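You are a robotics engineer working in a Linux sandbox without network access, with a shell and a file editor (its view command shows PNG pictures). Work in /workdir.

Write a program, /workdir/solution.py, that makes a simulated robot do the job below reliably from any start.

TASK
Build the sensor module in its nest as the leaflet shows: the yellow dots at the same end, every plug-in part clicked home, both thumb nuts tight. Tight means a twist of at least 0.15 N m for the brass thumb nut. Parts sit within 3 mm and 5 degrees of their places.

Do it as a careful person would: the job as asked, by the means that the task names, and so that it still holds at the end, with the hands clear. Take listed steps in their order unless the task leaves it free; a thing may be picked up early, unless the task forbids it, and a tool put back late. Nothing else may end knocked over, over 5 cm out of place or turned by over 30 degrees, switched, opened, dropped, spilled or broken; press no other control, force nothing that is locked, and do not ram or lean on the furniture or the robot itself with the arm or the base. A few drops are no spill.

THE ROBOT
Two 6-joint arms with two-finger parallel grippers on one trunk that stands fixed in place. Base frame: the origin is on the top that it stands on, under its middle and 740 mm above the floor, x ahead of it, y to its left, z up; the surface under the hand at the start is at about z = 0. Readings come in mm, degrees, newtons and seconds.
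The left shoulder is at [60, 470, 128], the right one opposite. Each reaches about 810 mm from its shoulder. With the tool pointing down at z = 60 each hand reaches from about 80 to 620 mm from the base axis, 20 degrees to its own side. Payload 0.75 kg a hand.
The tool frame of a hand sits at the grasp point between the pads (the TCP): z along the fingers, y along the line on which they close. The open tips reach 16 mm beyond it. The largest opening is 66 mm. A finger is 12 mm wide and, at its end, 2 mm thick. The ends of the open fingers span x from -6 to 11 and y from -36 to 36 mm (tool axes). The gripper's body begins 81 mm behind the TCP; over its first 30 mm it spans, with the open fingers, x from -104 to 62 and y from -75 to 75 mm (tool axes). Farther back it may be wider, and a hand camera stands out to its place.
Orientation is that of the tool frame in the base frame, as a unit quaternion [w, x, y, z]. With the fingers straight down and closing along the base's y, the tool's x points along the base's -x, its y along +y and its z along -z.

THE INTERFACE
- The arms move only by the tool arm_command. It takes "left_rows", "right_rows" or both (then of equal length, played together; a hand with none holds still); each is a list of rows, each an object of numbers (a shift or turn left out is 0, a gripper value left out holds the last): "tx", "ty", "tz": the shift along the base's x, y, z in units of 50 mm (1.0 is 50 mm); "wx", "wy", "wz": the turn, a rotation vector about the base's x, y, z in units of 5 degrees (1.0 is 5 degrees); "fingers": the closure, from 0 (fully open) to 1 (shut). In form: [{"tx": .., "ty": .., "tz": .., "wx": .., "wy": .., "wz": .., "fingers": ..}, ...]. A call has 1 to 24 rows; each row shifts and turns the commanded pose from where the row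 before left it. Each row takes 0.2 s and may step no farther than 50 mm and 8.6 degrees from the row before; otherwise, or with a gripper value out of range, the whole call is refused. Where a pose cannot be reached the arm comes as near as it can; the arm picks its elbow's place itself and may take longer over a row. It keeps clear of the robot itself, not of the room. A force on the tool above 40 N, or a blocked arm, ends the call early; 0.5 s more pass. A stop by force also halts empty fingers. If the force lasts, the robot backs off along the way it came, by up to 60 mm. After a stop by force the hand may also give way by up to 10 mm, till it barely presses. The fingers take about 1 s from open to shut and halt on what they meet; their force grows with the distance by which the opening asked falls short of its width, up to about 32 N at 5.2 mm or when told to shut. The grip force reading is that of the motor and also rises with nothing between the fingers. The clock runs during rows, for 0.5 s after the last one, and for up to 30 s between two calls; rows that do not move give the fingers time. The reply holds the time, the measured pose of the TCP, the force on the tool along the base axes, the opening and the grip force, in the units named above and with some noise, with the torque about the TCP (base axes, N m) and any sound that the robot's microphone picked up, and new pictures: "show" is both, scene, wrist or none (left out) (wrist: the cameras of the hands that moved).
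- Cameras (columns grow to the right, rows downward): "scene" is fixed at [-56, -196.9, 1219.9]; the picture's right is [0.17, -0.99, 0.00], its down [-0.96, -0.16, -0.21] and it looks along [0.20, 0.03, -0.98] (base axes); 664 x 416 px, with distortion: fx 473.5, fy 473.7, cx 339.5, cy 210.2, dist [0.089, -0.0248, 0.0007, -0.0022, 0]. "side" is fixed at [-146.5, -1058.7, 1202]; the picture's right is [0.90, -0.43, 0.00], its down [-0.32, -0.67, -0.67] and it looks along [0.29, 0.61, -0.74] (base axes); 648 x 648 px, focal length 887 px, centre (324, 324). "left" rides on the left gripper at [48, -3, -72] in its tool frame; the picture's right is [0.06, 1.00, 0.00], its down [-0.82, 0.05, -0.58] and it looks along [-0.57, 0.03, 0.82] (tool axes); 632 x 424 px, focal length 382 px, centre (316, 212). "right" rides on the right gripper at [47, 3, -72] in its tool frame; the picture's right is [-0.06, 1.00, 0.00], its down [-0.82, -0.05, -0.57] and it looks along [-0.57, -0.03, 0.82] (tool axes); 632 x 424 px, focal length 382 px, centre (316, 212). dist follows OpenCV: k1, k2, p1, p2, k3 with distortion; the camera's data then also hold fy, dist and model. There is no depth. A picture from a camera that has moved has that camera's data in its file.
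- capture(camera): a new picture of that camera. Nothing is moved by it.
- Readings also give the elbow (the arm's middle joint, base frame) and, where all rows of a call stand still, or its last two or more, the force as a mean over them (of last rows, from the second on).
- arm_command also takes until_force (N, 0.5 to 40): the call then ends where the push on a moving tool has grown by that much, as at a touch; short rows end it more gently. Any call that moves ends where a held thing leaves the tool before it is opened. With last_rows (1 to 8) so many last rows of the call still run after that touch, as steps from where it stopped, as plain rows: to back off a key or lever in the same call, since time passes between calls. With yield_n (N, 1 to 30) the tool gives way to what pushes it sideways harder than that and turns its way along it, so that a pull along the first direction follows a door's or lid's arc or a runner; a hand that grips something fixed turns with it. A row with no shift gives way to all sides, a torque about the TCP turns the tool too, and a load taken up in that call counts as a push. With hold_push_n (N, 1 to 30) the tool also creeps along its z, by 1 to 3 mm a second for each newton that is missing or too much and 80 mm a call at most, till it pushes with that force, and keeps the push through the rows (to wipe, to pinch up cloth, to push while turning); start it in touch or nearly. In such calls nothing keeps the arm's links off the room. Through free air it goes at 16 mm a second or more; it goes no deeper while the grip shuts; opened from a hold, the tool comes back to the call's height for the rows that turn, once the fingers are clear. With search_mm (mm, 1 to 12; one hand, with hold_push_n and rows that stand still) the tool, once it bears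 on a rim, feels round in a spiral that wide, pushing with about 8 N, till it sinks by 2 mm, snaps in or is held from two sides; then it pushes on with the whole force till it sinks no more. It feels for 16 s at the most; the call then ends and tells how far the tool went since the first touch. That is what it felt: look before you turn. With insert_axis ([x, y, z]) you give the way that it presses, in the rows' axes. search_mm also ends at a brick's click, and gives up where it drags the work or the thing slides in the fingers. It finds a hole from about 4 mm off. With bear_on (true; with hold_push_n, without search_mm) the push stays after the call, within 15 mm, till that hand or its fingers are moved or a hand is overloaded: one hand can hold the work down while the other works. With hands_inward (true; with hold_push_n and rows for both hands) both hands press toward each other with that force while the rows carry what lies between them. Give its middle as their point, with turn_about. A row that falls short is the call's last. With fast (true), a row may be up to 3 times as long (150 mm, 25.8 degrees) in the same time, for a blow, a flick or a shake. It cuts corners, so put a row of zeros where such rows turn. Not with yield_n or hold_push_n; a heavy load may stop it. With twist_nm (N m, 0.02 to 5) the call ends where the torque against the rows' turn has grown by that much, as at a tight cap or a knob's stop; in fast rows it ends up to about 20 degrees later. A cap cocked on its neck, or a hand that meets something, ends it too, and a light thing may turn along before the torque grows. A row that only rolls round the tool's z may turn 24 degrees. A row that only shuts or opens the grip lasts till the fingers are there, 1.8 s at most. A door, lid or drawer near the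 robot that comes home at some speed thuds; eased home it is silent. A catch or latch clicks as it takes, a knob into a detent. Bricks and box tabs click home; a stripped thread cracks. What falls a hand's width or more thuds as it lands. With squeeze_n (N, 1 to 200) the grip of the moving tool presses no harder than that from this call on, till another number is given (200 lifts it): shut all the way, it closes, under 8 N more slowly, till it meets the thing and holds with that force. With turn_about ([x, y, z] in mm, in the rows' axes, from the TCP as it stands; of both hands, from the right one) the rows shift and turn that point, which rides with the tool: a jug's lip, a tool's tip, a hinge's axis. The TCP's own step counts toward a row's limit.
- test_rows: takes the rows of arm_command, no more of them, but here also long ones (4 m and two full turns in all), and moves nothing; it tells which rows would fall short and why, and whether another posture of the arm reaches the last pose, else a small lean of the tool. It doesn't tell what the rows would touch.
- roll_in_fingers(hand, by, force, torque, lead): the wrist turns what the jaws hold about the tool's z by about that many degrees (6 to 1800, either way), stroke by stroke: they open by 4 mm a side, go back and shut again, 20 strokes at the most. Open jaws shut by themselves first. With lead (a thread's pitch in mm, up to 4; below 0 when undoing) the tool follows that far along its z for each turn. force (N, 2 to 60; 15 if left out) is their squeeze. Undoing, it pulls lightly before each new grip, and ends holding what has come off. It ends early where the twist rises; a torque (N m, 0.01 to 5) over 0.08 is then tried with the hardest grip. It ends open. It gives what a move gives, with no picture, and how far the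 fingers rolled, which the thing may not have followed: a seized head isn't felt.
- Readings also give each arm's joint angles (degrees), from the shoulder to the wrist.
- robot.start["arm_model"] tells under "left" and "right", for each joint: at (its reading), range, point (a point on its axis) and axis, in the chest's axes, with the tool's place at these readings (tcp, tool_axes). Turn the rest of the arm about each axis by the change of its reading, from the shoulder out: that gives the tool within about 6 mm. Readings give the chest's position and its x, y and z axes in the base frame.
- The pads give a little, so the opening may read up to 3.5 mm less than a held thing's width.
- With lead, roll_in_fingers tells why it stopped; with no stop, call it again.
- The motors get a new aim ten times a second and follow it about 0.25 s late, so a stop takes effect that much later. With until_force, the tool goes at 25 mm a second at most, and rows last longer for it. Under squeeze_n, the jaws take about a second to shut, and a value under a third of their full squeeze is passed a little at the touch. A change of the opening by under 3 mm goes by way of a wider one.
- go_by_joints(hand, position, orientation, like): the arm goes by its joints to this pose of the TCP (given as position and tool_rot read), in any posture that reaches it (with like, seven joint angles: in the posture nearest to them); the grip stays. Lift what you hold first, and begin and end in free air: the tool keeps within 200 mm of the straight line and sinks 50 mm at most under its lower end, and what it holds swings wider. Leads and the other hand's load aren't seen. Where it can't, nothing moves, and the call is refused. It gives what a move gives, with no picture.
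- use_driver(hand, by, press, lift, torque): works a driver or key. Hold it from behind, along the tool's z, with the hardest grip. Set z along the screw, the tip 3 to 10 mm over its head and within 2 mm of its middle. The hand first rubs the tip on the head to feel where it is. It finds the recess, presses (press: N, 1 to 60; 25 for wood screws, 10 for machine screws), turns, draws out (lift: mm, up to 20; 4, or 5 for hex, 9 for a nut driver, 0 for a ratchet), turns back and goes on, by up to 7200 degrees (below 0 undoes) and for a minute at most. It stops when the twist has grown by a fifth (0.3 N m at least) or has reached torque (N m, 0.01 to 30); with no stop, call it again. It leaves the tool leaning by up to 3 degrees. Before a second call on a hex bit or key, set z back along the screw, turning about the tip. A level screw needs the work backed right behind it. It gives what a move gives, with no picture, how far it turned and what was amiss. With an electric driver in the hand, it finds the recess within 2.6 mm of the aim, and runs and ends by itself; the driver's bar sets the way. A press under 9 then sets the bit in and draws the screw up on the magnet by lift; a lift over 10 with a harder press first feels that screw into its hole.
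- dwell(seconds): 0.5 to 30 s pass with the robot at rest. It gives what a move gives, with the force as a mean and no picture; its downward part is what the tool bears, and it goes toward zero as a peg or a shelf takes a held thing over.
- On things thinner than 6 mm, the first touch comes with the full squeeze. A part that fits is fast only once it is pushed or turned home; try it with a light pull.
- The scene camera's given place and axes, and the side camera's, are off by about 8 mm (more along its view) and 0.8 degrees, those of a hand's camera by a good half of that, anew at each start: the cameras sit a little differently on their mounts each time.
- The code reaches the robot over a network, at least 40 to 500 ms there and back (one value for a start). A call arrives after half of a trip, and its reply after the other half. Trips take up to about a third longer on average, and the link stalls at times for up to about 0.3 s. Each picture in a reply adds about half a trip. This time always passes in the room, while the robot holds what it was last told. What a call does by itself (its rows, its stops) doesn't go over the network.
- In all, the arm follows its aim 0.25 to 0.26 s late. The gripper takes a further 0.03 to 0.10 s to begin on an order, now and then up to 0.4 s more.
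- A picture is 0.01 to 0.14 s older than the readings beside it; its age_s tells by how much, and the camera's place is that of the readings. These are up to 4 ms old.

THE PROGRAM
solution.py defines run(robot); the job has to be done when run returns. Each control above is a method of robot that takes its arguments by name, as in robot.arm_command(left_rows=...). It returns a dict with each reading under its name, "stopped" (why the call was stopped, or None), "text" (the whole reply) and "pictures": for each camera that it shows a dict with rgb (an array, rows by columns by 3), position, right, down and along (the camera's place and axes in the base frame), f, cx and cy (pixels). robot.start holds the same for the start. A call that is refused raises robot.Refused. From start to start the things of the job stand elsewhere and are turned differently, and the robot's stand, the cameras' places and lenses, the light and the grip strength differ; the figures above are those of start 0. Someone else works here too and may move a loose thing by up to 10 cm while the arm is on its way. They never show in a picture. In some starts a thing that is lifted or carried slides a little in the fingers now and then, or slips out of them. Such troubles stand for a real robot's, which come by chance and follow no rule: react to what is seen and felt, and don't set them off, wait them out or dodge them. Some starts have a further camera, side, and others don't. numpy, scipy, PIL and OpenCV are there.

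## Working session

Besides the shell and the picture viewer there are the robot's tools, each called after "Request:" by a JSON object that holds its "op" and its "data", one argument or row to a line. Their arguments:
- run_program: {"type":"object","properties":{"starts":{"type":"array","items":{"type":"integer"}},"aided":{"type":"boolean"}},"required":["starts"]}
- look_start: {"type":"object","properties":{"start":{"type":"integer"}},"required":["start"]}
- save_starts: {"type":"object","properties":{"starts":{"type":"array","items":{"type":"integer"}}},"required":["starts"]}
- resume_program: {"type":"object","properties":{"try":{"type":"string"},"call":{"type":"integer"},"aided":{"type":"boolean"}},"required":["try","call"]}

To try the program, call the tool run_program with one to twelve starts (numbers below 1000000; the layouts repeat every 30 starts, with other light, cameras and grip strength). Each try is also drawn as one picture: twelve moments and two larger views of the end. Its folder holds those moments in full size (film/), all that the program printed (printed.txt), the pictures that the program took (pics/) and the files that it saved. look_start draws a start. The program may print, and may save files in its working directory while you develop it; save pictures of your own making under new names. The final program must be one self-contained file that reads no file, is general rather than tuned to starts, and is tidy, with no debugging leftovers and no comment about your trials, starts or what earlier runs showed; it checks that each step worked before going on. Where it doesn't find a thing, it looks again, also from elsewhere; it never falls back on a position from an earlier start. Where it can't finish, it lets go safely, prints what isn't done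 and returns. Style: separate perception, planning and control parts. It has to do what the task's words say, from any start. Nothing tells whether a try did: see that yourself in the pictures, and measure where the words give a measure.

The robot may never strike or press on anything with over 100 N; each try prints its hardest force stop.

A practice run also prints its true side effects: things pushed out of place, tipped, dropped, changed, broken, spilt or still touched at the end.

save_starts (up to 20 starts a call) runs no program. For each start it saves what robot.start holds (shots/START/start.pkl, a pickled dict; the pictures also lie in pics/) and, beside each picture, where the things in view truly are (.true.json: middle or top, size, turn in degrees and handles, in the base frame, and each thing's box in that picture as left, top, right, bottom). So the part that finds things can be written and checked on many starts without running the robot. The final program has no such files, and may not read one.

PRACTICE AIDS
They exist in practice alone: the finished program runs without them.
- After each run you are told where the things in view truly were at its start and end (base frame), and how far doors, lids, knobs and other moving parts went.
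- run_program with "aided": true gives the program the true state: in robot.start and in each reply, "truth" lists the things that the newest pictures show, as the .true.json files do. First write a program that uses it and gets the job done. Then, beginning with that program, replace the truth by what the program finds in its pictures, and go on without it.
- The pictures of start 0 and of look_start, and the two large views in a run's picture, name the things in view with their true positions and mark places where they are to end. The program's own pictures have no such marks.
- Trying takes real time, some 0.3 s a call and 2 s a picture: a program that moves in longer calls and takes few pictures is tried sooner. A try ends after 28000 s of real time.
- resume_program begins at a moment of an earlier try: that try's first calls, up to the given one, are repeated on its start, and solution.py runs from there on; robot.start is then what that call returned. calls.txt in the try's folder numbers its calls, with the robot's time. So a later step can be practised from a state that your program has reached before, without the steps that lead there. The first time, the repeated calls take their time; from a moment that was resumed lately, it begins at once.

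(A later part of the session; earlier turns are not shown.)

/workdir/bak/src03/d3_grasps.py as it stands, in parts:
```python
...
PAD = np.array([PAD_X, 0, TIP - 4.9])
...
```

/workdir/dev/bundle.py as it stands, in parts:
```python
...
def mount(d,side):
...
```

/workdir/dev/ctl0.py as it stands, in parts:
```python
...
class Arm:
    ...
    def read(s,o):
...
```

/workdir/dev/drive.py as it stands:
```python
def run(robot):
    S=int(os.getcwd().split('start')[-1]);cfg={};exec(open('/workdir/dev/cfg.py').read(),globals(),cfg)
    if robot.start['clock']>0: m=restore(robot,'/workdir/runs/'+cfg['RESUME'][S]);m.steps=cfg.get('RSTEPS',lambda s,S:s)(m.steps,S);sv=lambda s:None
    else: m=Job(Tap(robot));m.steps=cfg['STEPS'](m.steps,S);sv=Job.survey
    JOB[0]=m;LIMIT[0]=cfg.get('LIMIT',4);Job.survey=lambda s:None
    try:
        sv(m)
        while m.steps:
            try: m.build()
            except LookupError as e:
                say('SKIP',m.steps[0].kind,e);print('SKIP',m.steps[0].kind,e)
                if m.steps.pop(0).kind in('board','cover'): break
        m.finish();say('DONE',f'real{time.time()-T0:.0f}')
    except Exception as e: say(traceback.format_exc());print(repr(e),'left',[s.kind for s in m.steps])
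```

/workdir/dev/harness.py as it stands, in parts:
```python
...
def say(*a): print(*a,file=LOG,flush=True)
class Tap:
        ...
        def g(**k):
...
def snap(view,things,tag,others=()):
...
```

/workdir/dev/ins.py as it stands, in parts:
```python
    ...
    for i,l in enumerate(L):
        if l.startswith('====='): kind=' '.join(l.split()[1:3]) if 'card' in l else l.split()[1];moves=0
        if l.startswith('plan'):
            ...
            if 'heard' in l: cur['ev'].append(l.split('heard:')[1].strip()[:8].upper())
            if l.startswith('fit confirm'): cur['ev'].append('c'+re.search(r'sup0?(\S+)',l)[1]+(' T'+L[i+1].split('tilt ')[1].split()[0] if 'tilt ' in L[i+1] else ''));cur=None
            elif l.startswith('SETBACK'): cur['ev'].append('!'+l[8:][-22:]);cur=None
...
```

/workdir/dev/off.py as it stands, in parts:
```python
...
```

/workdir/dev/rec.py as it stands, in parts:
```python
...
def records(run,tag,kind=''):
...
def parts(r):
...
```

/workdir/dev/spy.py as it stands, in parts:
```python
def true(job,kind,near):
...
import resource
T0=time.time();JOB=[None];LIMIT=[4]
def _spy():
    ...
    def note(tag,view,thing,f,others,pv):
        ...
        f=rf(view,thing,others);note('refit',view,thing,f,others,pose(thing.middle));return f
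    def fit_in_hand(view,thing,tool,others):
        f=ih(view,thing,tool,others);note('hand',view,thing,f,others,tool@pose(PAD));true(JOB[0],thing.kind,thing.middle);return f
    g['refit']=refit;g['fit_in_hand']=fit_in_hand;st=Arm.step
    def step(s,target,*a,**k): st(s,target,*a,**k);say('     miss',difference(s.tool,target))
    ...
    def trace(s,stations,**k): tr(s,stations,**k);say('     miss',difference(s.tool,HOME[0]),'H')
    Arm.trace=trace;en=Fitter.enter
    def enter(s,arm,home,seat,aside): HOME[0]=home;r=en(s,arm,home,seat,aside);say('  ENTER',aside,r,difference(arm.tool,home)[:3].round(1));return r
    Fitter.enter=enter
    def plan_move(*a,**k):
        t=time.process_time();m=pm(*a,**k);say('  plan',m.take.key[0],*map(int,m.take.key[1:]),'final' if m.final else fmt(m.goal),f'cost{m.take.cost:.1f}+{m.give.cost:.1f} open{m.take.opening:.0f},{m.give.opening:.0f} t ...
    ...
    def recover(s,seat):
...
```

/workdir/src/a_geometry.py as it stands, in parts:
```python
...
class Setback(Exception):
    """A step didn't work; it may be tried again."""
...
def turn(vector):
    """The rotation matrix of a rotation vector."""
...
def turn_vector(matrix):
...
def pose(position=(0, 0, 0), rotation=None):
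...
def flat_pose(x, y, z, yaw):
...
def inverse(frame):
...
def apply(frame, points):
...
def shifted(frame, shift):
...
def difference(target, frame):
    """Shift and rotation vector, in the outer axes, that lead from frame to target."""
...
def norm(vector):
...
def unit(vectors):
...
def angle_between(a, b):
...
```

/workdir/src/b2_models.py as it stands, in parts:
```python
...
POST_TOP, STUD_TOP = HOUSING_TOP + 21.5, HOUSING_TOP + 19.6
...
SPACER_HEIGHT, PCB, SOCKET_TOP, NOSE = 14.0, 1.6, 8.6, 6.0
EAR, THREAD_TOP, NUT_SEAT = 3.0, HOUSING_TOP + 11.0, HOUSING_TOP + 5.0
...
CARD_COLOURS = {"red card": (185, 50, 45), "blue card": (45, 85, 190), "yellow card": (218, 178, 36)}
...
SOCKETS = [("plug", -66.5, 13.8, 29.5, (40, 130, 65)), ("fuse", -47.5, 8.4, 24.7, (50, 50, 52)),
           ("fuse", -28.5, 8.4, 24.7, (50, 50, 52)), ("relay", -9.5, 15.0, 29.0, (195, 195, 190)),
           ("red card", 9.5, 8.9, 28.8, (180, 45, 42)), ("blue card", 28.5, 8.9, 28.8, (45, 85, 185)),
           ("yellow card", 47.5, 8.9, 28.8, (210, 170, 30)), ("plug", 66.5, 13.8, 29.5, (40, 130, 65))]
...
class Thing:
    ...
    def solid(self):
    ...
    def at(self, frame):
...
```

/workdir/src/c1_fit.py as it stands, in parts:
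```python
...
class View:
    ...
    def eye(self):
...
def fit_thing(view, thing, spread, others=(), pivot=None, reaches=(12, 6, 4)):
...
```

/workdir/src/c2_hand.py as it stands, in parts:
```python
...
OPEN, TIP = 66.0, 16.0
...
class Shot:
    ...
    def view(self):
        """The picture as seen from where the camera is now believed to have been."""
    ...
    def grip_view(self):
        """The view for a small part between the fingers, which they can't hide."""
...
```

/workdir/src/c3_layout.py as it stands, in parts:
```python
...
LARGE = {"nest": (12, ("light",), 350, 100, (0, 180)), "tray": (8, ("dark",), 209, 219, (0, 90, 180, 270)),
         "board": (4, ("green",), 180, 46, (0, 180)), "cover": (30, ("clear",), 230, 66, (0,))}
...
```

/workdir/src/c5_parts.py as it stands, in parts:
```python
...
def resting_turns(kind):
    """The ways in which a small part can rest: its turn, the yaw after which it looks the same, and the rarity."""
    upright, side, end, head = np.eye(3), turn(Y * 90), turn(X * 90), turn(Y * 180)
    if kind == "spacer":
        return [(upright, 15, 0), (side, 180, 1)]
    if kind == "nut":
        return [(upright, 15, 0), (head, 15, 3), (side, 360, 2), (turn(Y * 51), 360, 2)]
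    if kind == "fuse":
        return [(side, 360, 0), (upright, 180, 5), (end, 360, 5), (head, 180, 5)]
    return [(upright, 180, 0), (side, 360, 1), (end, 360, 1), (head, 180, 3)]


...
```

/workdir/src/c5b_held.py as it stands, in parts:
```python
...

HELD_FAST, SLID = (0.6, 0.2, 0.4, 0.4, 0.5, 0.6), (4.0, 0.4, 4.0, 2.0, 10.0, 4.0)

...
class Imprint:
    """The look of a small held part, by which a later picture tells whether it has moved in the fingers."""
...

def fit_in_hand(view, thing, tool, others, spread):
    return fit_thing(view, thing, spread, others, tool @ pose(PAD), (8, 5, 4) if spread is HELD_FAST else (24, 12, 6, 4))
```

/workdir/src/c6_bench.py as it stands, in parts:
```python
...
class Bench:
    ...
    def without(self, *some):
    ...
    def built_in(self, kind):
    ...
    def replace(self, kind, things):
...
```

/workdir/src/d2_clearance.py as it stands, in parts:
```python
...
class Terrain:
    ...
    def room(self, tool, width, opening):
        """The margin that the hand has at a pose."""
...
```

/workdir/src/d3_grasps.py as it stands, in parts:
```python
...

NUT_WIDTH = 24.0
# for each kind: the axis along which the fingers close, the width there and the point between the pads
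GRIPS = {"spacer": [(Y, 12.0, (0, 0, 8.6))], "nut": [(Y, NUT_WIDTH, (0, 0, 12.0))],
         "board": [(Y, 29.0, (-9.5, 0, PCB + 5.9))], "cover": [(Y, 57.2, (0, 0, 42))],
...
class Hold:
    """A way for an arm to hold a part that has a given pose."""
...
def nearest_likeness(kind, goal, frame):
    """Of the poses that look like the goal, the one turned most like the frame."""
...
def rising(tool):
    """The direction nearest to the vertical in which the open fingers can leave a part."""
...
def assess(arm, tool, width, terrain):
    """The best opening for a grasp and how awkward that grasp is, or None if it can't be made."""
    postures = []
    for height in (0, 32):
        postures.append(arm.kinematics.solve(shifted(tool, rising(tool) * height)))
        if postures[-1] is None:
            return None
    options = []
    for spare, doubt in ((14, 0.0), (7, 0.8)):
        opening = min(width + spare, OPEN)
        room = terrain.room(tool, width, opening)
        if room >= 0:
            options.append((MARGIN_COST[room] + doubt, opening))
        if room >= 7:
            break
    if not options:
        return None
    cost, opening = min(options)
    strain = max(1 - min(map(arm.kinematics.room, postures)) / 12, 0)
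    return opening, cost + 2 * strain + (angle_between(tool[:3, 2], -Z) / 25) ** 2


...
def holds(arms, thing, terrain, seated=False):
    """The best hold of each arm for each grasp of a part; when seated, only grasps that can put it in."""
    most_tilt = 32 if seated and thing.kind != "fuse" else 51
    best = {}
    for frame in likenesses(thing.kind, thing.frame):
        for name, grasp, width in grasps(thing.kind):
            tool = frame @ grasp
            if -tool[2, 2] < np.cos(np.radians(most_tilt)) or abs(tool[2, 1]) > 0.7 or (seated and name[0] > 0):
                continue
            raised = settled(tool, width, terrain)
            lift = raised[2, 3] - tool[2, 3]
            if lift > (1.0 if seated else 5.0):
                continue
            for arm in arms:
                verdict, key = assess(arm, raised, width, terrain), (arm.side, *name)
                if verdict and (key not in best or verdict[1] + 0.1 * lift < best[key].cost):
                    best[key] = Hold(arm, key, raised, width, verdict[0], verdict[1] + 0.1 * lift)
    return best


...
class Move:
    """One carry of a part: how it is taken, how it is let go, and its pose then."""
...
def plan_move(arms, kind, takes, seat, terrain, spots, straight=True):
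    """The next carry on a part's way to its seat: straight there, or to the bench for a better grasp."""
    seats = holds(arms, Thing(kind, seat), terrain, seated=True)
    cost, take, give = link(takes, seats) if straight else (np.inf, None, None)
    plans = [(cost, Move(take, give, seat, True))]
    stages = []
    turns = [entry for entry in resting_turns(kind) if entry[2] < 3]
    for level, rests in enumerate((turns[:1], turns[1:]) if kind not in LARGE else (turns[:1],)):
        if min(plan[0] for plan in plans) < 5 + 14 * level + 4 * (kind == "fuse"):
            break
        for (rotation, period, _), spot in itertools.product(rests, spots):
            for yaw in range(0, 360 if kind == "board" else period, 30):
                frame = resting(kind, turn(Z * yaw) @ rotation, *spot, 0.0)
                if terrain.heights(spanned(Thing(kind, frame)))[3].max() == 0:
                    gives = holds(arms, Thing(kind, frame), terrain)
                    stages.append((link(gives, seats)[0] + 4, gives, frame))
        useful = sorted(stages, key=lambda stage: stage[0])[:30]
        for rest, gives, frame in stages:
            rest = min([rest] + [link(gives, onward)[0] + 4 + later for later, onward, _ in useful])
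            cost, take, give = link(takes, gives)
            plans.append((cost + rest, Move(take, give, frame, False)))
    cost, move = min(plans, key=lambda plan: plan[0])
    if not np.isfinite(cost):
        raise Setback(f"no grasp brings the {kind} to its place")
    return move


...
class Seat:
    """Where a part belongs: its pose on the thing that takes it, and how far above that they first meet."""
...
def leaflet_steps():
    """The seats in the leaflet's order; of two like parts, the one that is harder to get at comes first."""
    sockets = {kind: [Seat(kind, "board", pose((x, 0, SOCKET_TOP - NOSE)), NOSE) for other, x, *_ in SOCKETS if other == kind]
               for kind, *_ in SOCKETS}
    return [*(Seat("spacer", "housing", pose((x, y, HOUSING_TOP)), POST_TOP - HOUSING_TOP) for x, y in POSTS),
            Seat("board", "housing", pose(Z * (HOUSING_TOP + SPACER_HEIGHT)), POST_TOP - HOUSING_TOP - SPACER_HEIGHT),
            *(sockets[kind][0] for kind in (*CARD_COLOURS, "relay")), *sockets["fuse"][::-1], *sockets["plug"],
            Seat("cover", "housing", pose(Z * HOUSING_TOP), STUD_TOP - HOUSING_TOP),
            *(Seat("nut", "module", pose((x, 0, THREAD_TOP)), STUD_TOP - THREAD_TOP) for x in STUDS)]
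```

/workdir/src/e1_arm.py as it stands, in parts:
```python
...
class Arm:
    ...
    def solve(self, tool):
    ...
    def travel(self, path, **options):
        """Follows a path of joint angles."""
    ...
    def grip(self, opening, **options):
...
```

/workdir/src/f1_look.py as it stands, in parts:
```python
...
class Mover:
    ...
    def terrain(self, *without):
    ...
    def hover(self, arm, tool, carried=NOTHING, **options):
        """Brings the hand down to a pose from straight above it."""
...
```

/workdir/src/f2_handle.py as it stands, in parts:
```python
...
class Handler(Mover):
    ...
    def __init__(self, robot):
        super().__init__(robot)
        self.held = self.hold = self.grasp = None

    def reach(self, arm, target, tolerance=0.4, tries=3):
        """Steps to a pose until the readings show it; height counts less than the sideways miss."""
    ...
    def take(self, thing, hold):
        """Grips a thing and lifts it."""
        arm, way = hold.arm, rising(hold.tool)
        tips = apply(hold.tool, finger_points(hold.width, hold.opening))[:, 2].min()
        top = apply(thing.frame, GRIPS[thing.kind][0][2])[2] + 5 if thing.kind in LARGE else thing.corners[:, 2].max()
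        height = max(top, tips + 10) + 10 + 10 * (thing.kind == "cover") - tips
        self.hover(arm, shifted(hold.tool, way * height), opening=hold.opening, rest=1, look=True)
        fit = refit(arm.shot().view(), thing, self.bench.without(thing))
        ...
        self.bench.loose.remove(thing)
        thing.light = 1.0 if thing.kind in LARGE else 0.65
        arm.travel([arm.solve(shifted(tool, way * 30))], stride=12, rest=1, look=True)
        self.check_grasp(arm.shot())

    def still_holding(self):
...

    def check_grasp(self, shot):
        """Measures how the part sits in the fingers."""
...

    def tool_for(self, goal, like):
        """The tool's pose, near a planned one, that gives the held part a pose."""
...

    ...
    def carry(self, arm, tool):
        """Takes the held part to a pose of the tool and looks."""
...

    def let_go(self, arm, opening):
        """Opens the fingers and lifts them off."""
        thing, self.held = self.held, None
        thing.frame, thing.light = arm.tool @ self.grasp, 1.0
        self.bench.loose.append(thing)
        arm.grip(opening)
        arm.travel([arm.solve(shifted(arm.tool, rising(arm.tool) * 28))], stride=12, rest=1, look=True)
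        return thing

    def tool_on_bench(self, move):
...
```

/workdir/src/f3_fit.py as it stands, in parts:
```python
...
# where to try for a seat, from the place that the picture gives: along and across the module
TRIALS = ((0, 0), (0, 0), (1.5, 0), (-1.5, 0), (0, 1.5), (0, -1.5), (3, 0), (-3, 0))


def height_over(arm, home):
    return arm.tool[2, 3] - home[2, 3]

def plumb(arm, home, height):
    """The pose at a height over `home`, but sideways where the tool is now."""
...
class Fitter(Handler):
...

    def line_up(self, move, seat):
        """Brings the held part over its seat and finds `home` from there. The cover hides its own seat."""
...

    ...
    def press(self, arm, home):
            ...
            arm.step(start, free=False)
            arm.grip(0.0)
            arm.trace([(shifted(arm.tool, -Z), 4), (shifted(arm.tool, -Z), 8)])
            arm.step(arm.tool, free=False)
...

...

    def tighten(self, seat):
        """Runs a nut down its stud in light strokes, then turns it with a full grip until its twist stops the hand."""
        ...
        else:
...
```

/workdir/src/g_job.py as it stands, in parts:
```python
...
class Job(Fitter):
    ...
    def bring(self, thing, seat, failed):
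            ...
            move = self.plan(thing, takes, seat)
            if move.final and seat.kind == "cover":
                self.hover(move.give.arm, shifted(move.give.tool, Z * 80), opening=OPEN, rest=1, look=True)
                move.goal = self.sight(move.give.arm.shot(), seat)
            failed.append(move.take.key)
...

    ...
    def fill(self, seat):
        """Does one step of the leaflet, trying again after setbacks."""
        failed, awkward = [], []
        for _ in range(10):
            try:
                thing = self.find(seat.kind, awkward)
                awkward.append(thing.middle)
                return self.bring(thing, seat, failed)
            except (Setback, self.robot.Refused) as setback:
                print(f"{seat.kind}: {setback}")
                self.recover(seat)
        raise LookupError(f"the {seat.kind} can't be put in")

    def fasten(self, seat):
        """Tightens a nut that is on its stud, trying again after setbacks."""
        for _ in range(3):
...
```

```bash
cd /workdir/dev; cat > t46.py <<'E'
from rec import *
out={}
for run in sorted(os.path.basename(d) for d in glob.glob('/workdir/runs/024*')):
    for r in records(run,'confirm'):
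        s,t,o=parts(r)
        if t.kind in('spacer','nut','board','cover'): continue
        v=s.view();b=[x for x in o if x.kind=='board'][0]
        loc=apply(inverse(b.frame),t.frame[:3,3]);x=min((k[1] for k in SOCKETS),key=lambda x:abs(x-loc[0]));seat=pose((x,0,SOCKET_TOP-NOSE))
        fb=fit_thing(v,b,(2,2,1,.4,.4,.6),o+[t],pose((b.frame@seat)[:3,3]),(16,8,4))
        G=fb.frame@seat;th=Thing(t.kind,G);o2=[k.at(fb.frame@inverse(b.frame)@k.frame) for k in o]
        pv=G@pose(Z*3)
        f=fit_thing(v,th,(.3,.3,.4,1.5,6,1),o2,pv,(12,6,4));d=difference(inverse(pv)@f.frame@inverse(G)@pv,np.eye(4))
        T=[k for k in s.truth if t.kind.split()[0] in k['name']];T=min(T,key=lambda k:norm(np.array(k['centre'])-t.middle))
        out.setdefault(t.kind.split()[-1],[]).append(f"{d[4]:.1f}/{T['tilt']}({fb.support*10:.0f},{f.support*10:.0f})")
for k,a in out.items(): print(k,' '.join(a))
E
python3 t46.py
```

```text
card 1.0/0(4,4) -0.3/0(5,5) 0.4/1(6,6) 2.7/1(6,6) -0.4/1(5,4) -1.2/1(5,4) 1.4/1(6,5) -1.8/2(5,5) -0.4/1(6,5) 0.7/1(5,6) -0.1/0(6,6) 4.4/1(5,4) -0.1/0(6,5) 0.7/0(6,5) -2.3/1(4,4) 0.4/1(6,5) -1.6/1(5,5) 0.1/0(5,6)
relay -0.4/1(4,5) -6.4/7(5,3) -1.7/1(5,6) -0.1/1(5,7) 2.5/2(5,7) 0.1/1(6,7) 0.2/1(5,7) 0.6/2(5,8)
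fuse 1.0/0(4,5) 1.9/0(2,4) 0.5/0(5,4) -1.8/3(5,5) 0.7/1(5,5) 0.6/1(5,6) 1.5/1(5,5) -0.4/1(6,5) 1.8/1(5,5) 1.8/90(4,1) -0.3/1(5,5) 4.1/0(2,4)
plug -1.2/1(5,5) 0.4/0(6,7) -0.4/1(5,4) 1.2/0(6,5) 0.7/1(5,4) 0.1/0(5,4) -0.1/0(5,6) -0.2/1(5,5) -2.3/3(4,7) -0.1/0(6,6) -0.7/1(5,5) 0.2/0(6,7)
```

```bash
cd /workdir; python3 - <<'E'
def sub(p,*pairs):
    s=open('src/'+p).read()
    for a,b in zip(pairs[::2],pairs[1::2]):
        assert s.count(a)==1,(p,a,s.count(a));s=s.replace(a,b)
    open('src/'+p,'w').write(s)
def between(p,a,b,new):
    s=open('src/'+p).read();i=s.index(a);j=s.index(b,i) if b else len(s);open('src/'+p,'w').write(s[:i]+new+s[j:])
sub('c5b_held.py',"HELD_FAST, SLID = (0.6, 0.2, 0.4, 0.4, 0.5, 0.6), (4.0, 0.4, 4.0, 2.0, 10.0, 4.0)","HELD_FAST, SLID = (0.8, 0.3, 0.7, 0.5, 0.8, 0.6), (4.0, 0.4, 4.0, 2.0, 10.0, 4.0)")
between('c5b_held.py',"def fit_in_hand",None,'''def fit_in_hand(shot, thing, others):
    """Refines a held thing's pose; with a large one, the picture also tells whether it has slid or turned."""
    pivot, view = shot.tool @ pose(PAD), shot.view() if thing.kind in LARGE else shot.grip_view()
    fast = fit_thing(view, thing, HELD_FAST, others, pivot, (8, 5, 4))
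    slid = fit_thing(view, thing, SLID, others, pivot, (24, 12, 6, 4)) if thing.kind in LARGE else fast
    return slid if slid.support > fast.support + 0.07 else fast


def lean_in_socket(view, thing, others):
    """How a plugged-in part leans: the fit, and the angle about its own y from the pose that it should have."""
    fit = fit_thing(view, thing, (0.3, 0.3, 0.6, 1.5, 6, 1), others, thing.frame @ pose(Z * NOSE / 2))
    return fit, turn_vector(thing.frame[:3, :3].T @ fit.frame[:3, :3])[1]
''')
sub('c5_parts.py','''    return [(upright, 180, 0), (side, 360, 1), (end''','''    if kind in CARD_COLOURS:
        return [(side, 360, 1), (upright, 180, 0), (end, 360, 3), (head, 180, 3)]
    return [(upright, 180, 0), (side, 360, 1), (end''',
'"""The ways in which a small part can rest: its turn, the yaw after which it looks the same, and the rarity."""','"""The ways in which a part can rest, the steadiest first: its turn, its period in yaw, and the rarity."""')
# grasps
sub('d3_grasps.py','''    strain = max(1 - min(map(arm.kinematics.room, postures)) / 12, 0)
    return opening, cost + 2 * strain + (angle_between(tool[:3, 2], -Z) / 25) ** 2
''','''    strain = max(1 - min(map(arm.kinematics.room, postures)) / 12, 0) + max(48 - postures[0][2], 0) / 15
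    return opening, cost + 2 * strain + (angle_between(tool[:3, 2], -Z) / 25) ** 2


def poor_sight(arm, tool, thing):
    """How badly the hand's camera sees a part's seat: at a slant, or, for a nut, with its back to the module."""
    sight = -tool[:3, :3] @ arm.mount[:3, 3]
    turned_away = thing.kind == "nut" and (1 + unit(sight[:2]) @ thing.frame[:2, 0])
    return max(angle_between(sight, -Z) - 55, 0) / 3 + turned_away
''','''    most_tilt = 32 if seated and thing.kind != "fuse" else 51
''','''    most_tilt = 32 if seated and thing.kind not in FLAT else 51
''','''                if verdict and (key not in best or verdict[1] + 0.1 * lift < best[key].cost):
                    best[key] = Hold(arm, key, raised, width, verdict[0], verdict[1] + 0.1 * lift)
''','''                if verdict:
                    cost = verdict[1] + 0.1 * lift + (poor_sight(arm, tool, thing) if seated else 0)
                    if key not in best or cost < best[key].cost:
                        best[key] = Hold(arm, key, raised, width, verdict[0], cost)
''','NUT_WIDTH = 24.0\n','NUT_WIDTH = 24.0\nFLAT = ("fuse", *CARD_COLOURS)\n',
'''            plans.append((cost + rest, Move(take, give, frame, False)))''','''            plans.append((cost + (rest if straight else min(rest, 50)), Move(take, give, frame, False)))''',
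'''Seat("nut", "module", pose((x, 0, THREAD_TOP)), STUD_TOP - THREAD_TOP)''','''Seat("nut", "module", flat_pose(x, 0, THREAD_TOP, 180 * (x < 0)), STUD_TOP - THREAD_TOP)''')
# handling
sub('f2_handle.py','self.held = self.hold = self.grasp = None','self.held = self.hold = self.grasp = self.imprint = None',
'''        arm.grip(0.0)
        if not hold''','''        arm.grip(0.0, look=True)
        if not hold''',
'''        thing.light = 1.0 if thing.kind in LARGE else 0.65
        arm.travel([arm.solve(shifted(tool, way * 30))], stride=12, rest=1, look=True)
        self.check_grasp(arm.shot())
''','''        thing.frame, thing.light = arm.tool @ self.grasp, 1.0 if thing.kind in LARGE else 0.65
        self.imprint = None if thing.kind in LARGE else Imprint(arm.shot(), thing)
        arm.travel([arm.solve(shifted(tool, way * 30))], stride=12, rest=1, look=True)
        self.check_grasp(arm.shot(), refine=True)
''')
between('f2_handle.py',"    def check_grasp","    def tool_for",'''    def check_grasp(self, shot, refine=False):
        """Measures how the part sits in the fingers."""
        thing, tool = self.held, shot.tool
        motion, likeness = self.imprint.follow(shot) if self.imprint else (np.eye(4), 1.0)
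        thing.frame = tool @ motion @ self.grasp
        if refine or not self.imprint:
            fit = fit_in_hand(shot, thing, self.bench.things)
            thing.frame, likeness = fit.frame, likeness if self.imprint else fit.support
        if likeness < 0.2 or not self.still_holding():
            raise Setback(f"the {thing.kind} has slipped")
        self.grasp, self.imprint = inverse(tool) @ thing.frame, self.imprint and Imprint(shot, thing)

''')
sub('f2_handle.py','''    def let_go(self, arm, opening):
        """Opens the fingers and lifts them off."""
        thing, self.held = self.held, None
        thing.frame, thing.light = arm.tool @ self.grasp, 1.0
        self.bench.loose.append(thing)
        arm.grip(opening)
        arm.travel([arm.solve(shifted(arm.tool, rising(arm.tool) * 28))], stride=12, rest=1, look=True)
        return thing
''','''    def lift_off(self, arm, opening):
        """Opens the fingers, lifts them off and looks."""
        arm.grip(opening)
        arm.travel([arm.solve(shifted(arm.tool, rising(arm.tool) * 28))], stride=12, rest=1, look=True)

    def let_go(self, arm, opening):
        """Leaves the held thing where it is, as a loose one."""
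        thing, self.held = self.held, None
        thing.frame, thing.light = arm.tool @ self.grasp, 1.0
        self.bench.loose.append(thing)
        self.lift_off(arm, opening)
        return thing
''')
# fitting
sub('f3_fit.py','''TRIALS = ((0, 0), (0, 0), (1.5, 0), (-1.5, 0), (0, 1.5), (0, -1.5), (3, 0), (-3, 0))
''','''TRIALS = ((0, 0), (0, 0), (1.5, 0), (-1.5, 0), (0, 1.5), (0, -1.5), (3, 0), (-3, 0))
# parts that hide their seats when held, and from how high the empty hand looks at those beforehand
HIDING = {"board": 70, "cover": 80, "nut": 45}
MOST_LEAN = 3.8
''')
between('f3_fit.py',"    def line_up","    def tighten",'''    def line_up(self, shot, move, seat):
        """Finds `home` from a picture that is taken with the part over its seat."""
        self.check_grasp(shot)
        move.goal = move.goal if seat.kind in HIDING else self.sight(shot, seat)
        home = self.tool_for(move.goal, shot.tool)
        astray = difference(home, move.give.tool)
        if norm(astray[3:]) > 20 or astray[2] < -4 \\
                or self.terrain().room(shifted(home, Z * 2), move.give.width, move.give.width + 4) < 0:
            raise Setback(f"the {seat.kind} has shifted too far in the fingers")
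        return home

    def enter(self, arm, home, seat, aside):
        """Lowers the part at a place; where it bears on a rim, rubs it lightly in a spiral. Tells if it went in."""
        aim = shifted(home, self.bench.built_in(seat.on).frame[:3, :2] @ aside)
        plugged = seat.on == "board"
        deep, inside = max(seat.entry - 9, 0 if plugged else -1), seat.entry - (2.8 if plugged else 4.8)
        self.reach(arm, shifted(aim, Z * (seat.entry + 2.5)))
        arm.trace([(shifted(aim, Z * height), 0) for height in np.linspace(seat.entry, deep, 4)])
        if height_over(arm, home) > inside:
            centre, radius = plumb(arm, home, height_over(arm, home) - 1.5), 2.2 if plugged else 3.0
            spiral = [shifted(centre, radius * min(0.3 + k / 10, 1) * turn(Z * 45 * k)[:, 0]) for k in range(17)]
            arm.trace([(tool, 1.0) for tool in [*spiral, centre]] + [(plumb(arm, home, deep), 0)] * 2)
        if not self.still_holding():
            raise Setback(f"the {seat.kind} has slipped")
        return height_over(arm, home) < inside + 1.0 * plugged and (not plugged or norm((arm.tool - aim)[:2, 3]) < 3.5)

    def press(self, arm, home, rim):
        """Presses the part into its socket harder and harder, till it snaps; not if it stays as high as the rim."""
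        start = plumb(arm, home, 0)
        for force in (4, 7, 10, 13, 17):
            if "snap" in arm.heard or norm((arm.tool - start)[:2, 3]) > 3 or force > 7 and height_over(arm, home) > rim:
                break
            tool = shifted(start, Z * (height_over(arm, home) - 1.5))
            arm.trace([(tool, force - 1.5), (tool, force)])
        arm.step(arm.tool, free=False)

    def lower(self, arm, home):
        """Slides the part down its posts or studs; tells if it got to their foot."""
        for _ in range(4):
            arm.trace([(plumb(arm, home, height), 0) for height in np.linspace(height_over(arm, home), -2, 4)[1:]])
            if height_over(arm, home) < 2.5:
                break
        return height_over(arm, home) < 3.6

    def push_home(self, arm, home, seat, trial):
        """One attempt to seat the held part; a plug-in part is home only once it is heard to snap."""
        arm.heard = ""
        entered = self.enter(arm, home, seat, TRIALS[trial])
        if seat.on != "board":
            return entered and self.lower(arm, home)
        if entered:
            self.press(arm, home, 3.0 + 0.3 * min(trial, 3))
        return "snap" in arm.heard

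    def install(self, move, seat):
        """Seats the held part, lets go and makes sure that it is there."""
        arm, thing = move.give.arm, self.held
        shot = self.carry(arm, shifted(self.tool_for(move.goal, move.give.tool), Z * (seat.entry + 12)))
        for trial in range(len(TRIALS)):
            home = self.line_up(shot, move, seat)
            if self.push_home(arm, home, seat, trial):
                break
            arm.travel([arm.solve(plumb(arm, home, seat.entry + 12))], stride=8, rest=1, look=True)
            shot = arm.shot()
        else:
            raise Setback(f"the {seat.kind} doesn't go in")
        gripping = arm.tool
        self.let_go(arm, move.give.opening)
        if seat.on == "board":
            self.straighten(arm, gripping, move.give.opening, thing, seat)
        else:
            self.confirm(arm.shot(), thing, nearest_likeness(thing.kind, move.goal, thing.frame))
        self.count_in(thing, seat)

    def confirm(self, shot, thing, goal):
        """Makes sure by a picture that a part is in its seat."""
        fit = fit_thing(shot.view(), thing.at(goal), (2, 2, 1, 1.5, 1.5, 2), self.bench.without(thing))
        miss = difference(fit.frame @ pose(thing.solid.middle), goal @ pose(thing.solid.middle))
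        if fit.support < 0.27 or norm(miss[:2]) > 4 or miss[2] > 3:
            raise Setback(f"the {thing.kind} doesn't sit right")

    def straighten(self, arm, gripping, opening, thing, seat):
        """Looks at a part that has snapped in; while it leans, grips it again and rocks it upright."""
        for vigour in (1.0, 1.5, 2.0):
            shot = arm.shot()
            thing.frame = self.sight(shot, seat)
            fit, lean = lean_in_socket(shot.view(), thing, self.bench.without(thing))
            if abs(lean) < MOST_LEAN or fit.support < 0.25:
                return
            pivot = thing.frame @ pose(Z * NOSE / 2)
            self.reach(arm, gripping, 0.7, 2)
            arm.grip(0.0)
            tools = [pivot @ pose(rotation=turn(Y * -lean * vigour * share)) @ inverse(pivot) @ arm.tool for share in (0.5, 1, 1)]
            arm.trace([(tool, 3.0) for tool in tools])
            arm.step(arm.tool, free=False)
            self.lift_off(arm, opening)

    def count_in(self, thing, seat):
        """Notes a part as built in."""
        base = self.bench.built_in(seat.on)
        self.held, self.hold.arm.heard = None, ""
        self.bench.loose = [other for other in self.bench.loose if other is not thing]
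        if seat.kind == "cover":
            self.bench.built = [Thing("module", base.frame)]
        else:
            self.bench.built.append(Thing(thing.kind, base.frame @ seat.frame))

''')
sub('g_job.py','''            if move.final and seat.kind == "cover":
                self.hover(move.give.arm, shifted(move.give.tool, Z * 80), opening=OPEN, rest=1, look=True)
''','''            if move.final and seat.kind in HIDING:
                self.hover(move.give.arm, shifted(move.give.tool, Z * HIDING[seat.kind]), opening=OPEN, rest=1, look=True)
''','''        failed, awkward = [], []
        for _ in range(10):
            try:
                thing''','''        failed, awkward = [], []
        for _ in range(10):
            self.active.heard = ""
            try:
                thing''','''                print(f"{seat.kind}: {setback}")
                self.recover(seat)
''','''                print(f"{seat.kind}: {setback}")
                if seat.on == "board" and "snap" in self.active.heard:
                    self.count_in(thing, seat)
                    return self.recover(seat)
                self.recover(seat)
''')
s=open('dev/spy.py').read()
s=s.replace("""    def fit_in_hand(view,thing,tool,others):
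        f=ih(view,thing,tool,others);note('hand',view,thing,f,others,tool@pose(PAD));true(JOB[0],thing.kind,thing.middle);return f
""","""    def fit_in_hand(shot,thing,others):
        f=ih(shot,thing,others);note('hand',shot.view() if thing.kind in LARGE else shot.grip_view(),thing,f,others,shot.tool@pose(PAD));return f
    fo=Imprint.follow
    def follow(s,shot):
        M,l=fo(s,shot);d=difference(inverse(pose(PAD))@M@pose(PAD),np.eye(4));say(f'  follow l{l:.2f}',*([] if norm(d)<.01 else ['MOVED' if norm(d)>1.2 else '',d[[0,2,4]].round(1)]));return M,l
    Imprint.follow=follow;li=g['lean_in_socket']
    def lean_in_socket(view,thing,others):
        f,a=li(view,thing,others);say(f'  LEAN {a:.1f}');true(JOB[0],thing.kind,thing.middle);return f,a
    g['lean_in_socket']=lean_in_socket
""")
s=s.replace("""    def enter(s,arm,home,seat,aside): HOME[0]=home;""","""    def enter(s,arm,home,seat,aside):
        if TILT[0] and seat.on=='board': pv=s.bench.built_in('board').frame@seat.frame;TILT[0]*=-1;home=pv@pose(rotation=turn(Y*TILT[0]))@inverse(pv)@home
        HOME[0]=home;""").replace("LIMIT=[4]","LIMIT=[4];TILT=[0]")
open('dev/spy.py','w').write(s)
s=open('dev/drive.py').read();s=s.replace("JOB[0]=m;","JOB[0]=m;TILT[0]=cfg.get('TILT',{}).get(S,0);");open('dev/drive.py','w').write(s)
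s=open('dev/ins.py').read()
s=s.replace("            if l.startswith('fit confirm')","""            if l.startswith('follow') and 'MOVED' in l: cur['ev'].append('M'+re.sub(r'\\[ ','[',l[l.index('['):]))
            if l.startswith('LEAN'): cur['ev'].append('L'+l[5:]+('/T'+L[i+1].split('tilt ')[1].split()[0] if 'tilt ' in L[i+1] else ''))
            if l.startswith('fit confirm')""").replace("kind=' '.join(l.split()[1:3]) if 'card' in l else l.split()[1];moves=0","kind=' '.join(l.split()[1:3]) if 'card' in l else l.split()[1];moves=0;cur=None")
open('dev/ins.py','w').write(s)
E
cat > dev/cfg.py <<'E'
RESUME={}
STEPS=lambda s,S:s
LIMIT=7
TILT={4:8}
E
./mk.sh dev/harness.py dev/spy.py dev/drive.py; cp -r src bak/src06; sed -n 1,200p src/g_job.py | sed -n 40,60p
```

```text
                return
        raise LookupError("the hand can't be freed")

    def fill(self, seat):
        """Does one step of the leaflet, trying again after setbacks."""
        failed, awkward = [], []
        for _ in range(10):
            self.active.heard = ""
            try:
                thing = self.find(seat.kind, awkward)
                awkward.append(thing.middle)
                return self.bring(thing, seat, failed)
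            except (Setback, self.robot.Refused) as setback:
                print(f"{seat.kind}: {setback}")
                if seat.on == "board" and "snap" in self.active.heard:
                    self.count_in(thing, seat)
                    return self.recover(seat)
                self.recover(seat)
        raise LookupError(f"the {seat.kind} can't be put in")

    def fasten(self, seat):
```

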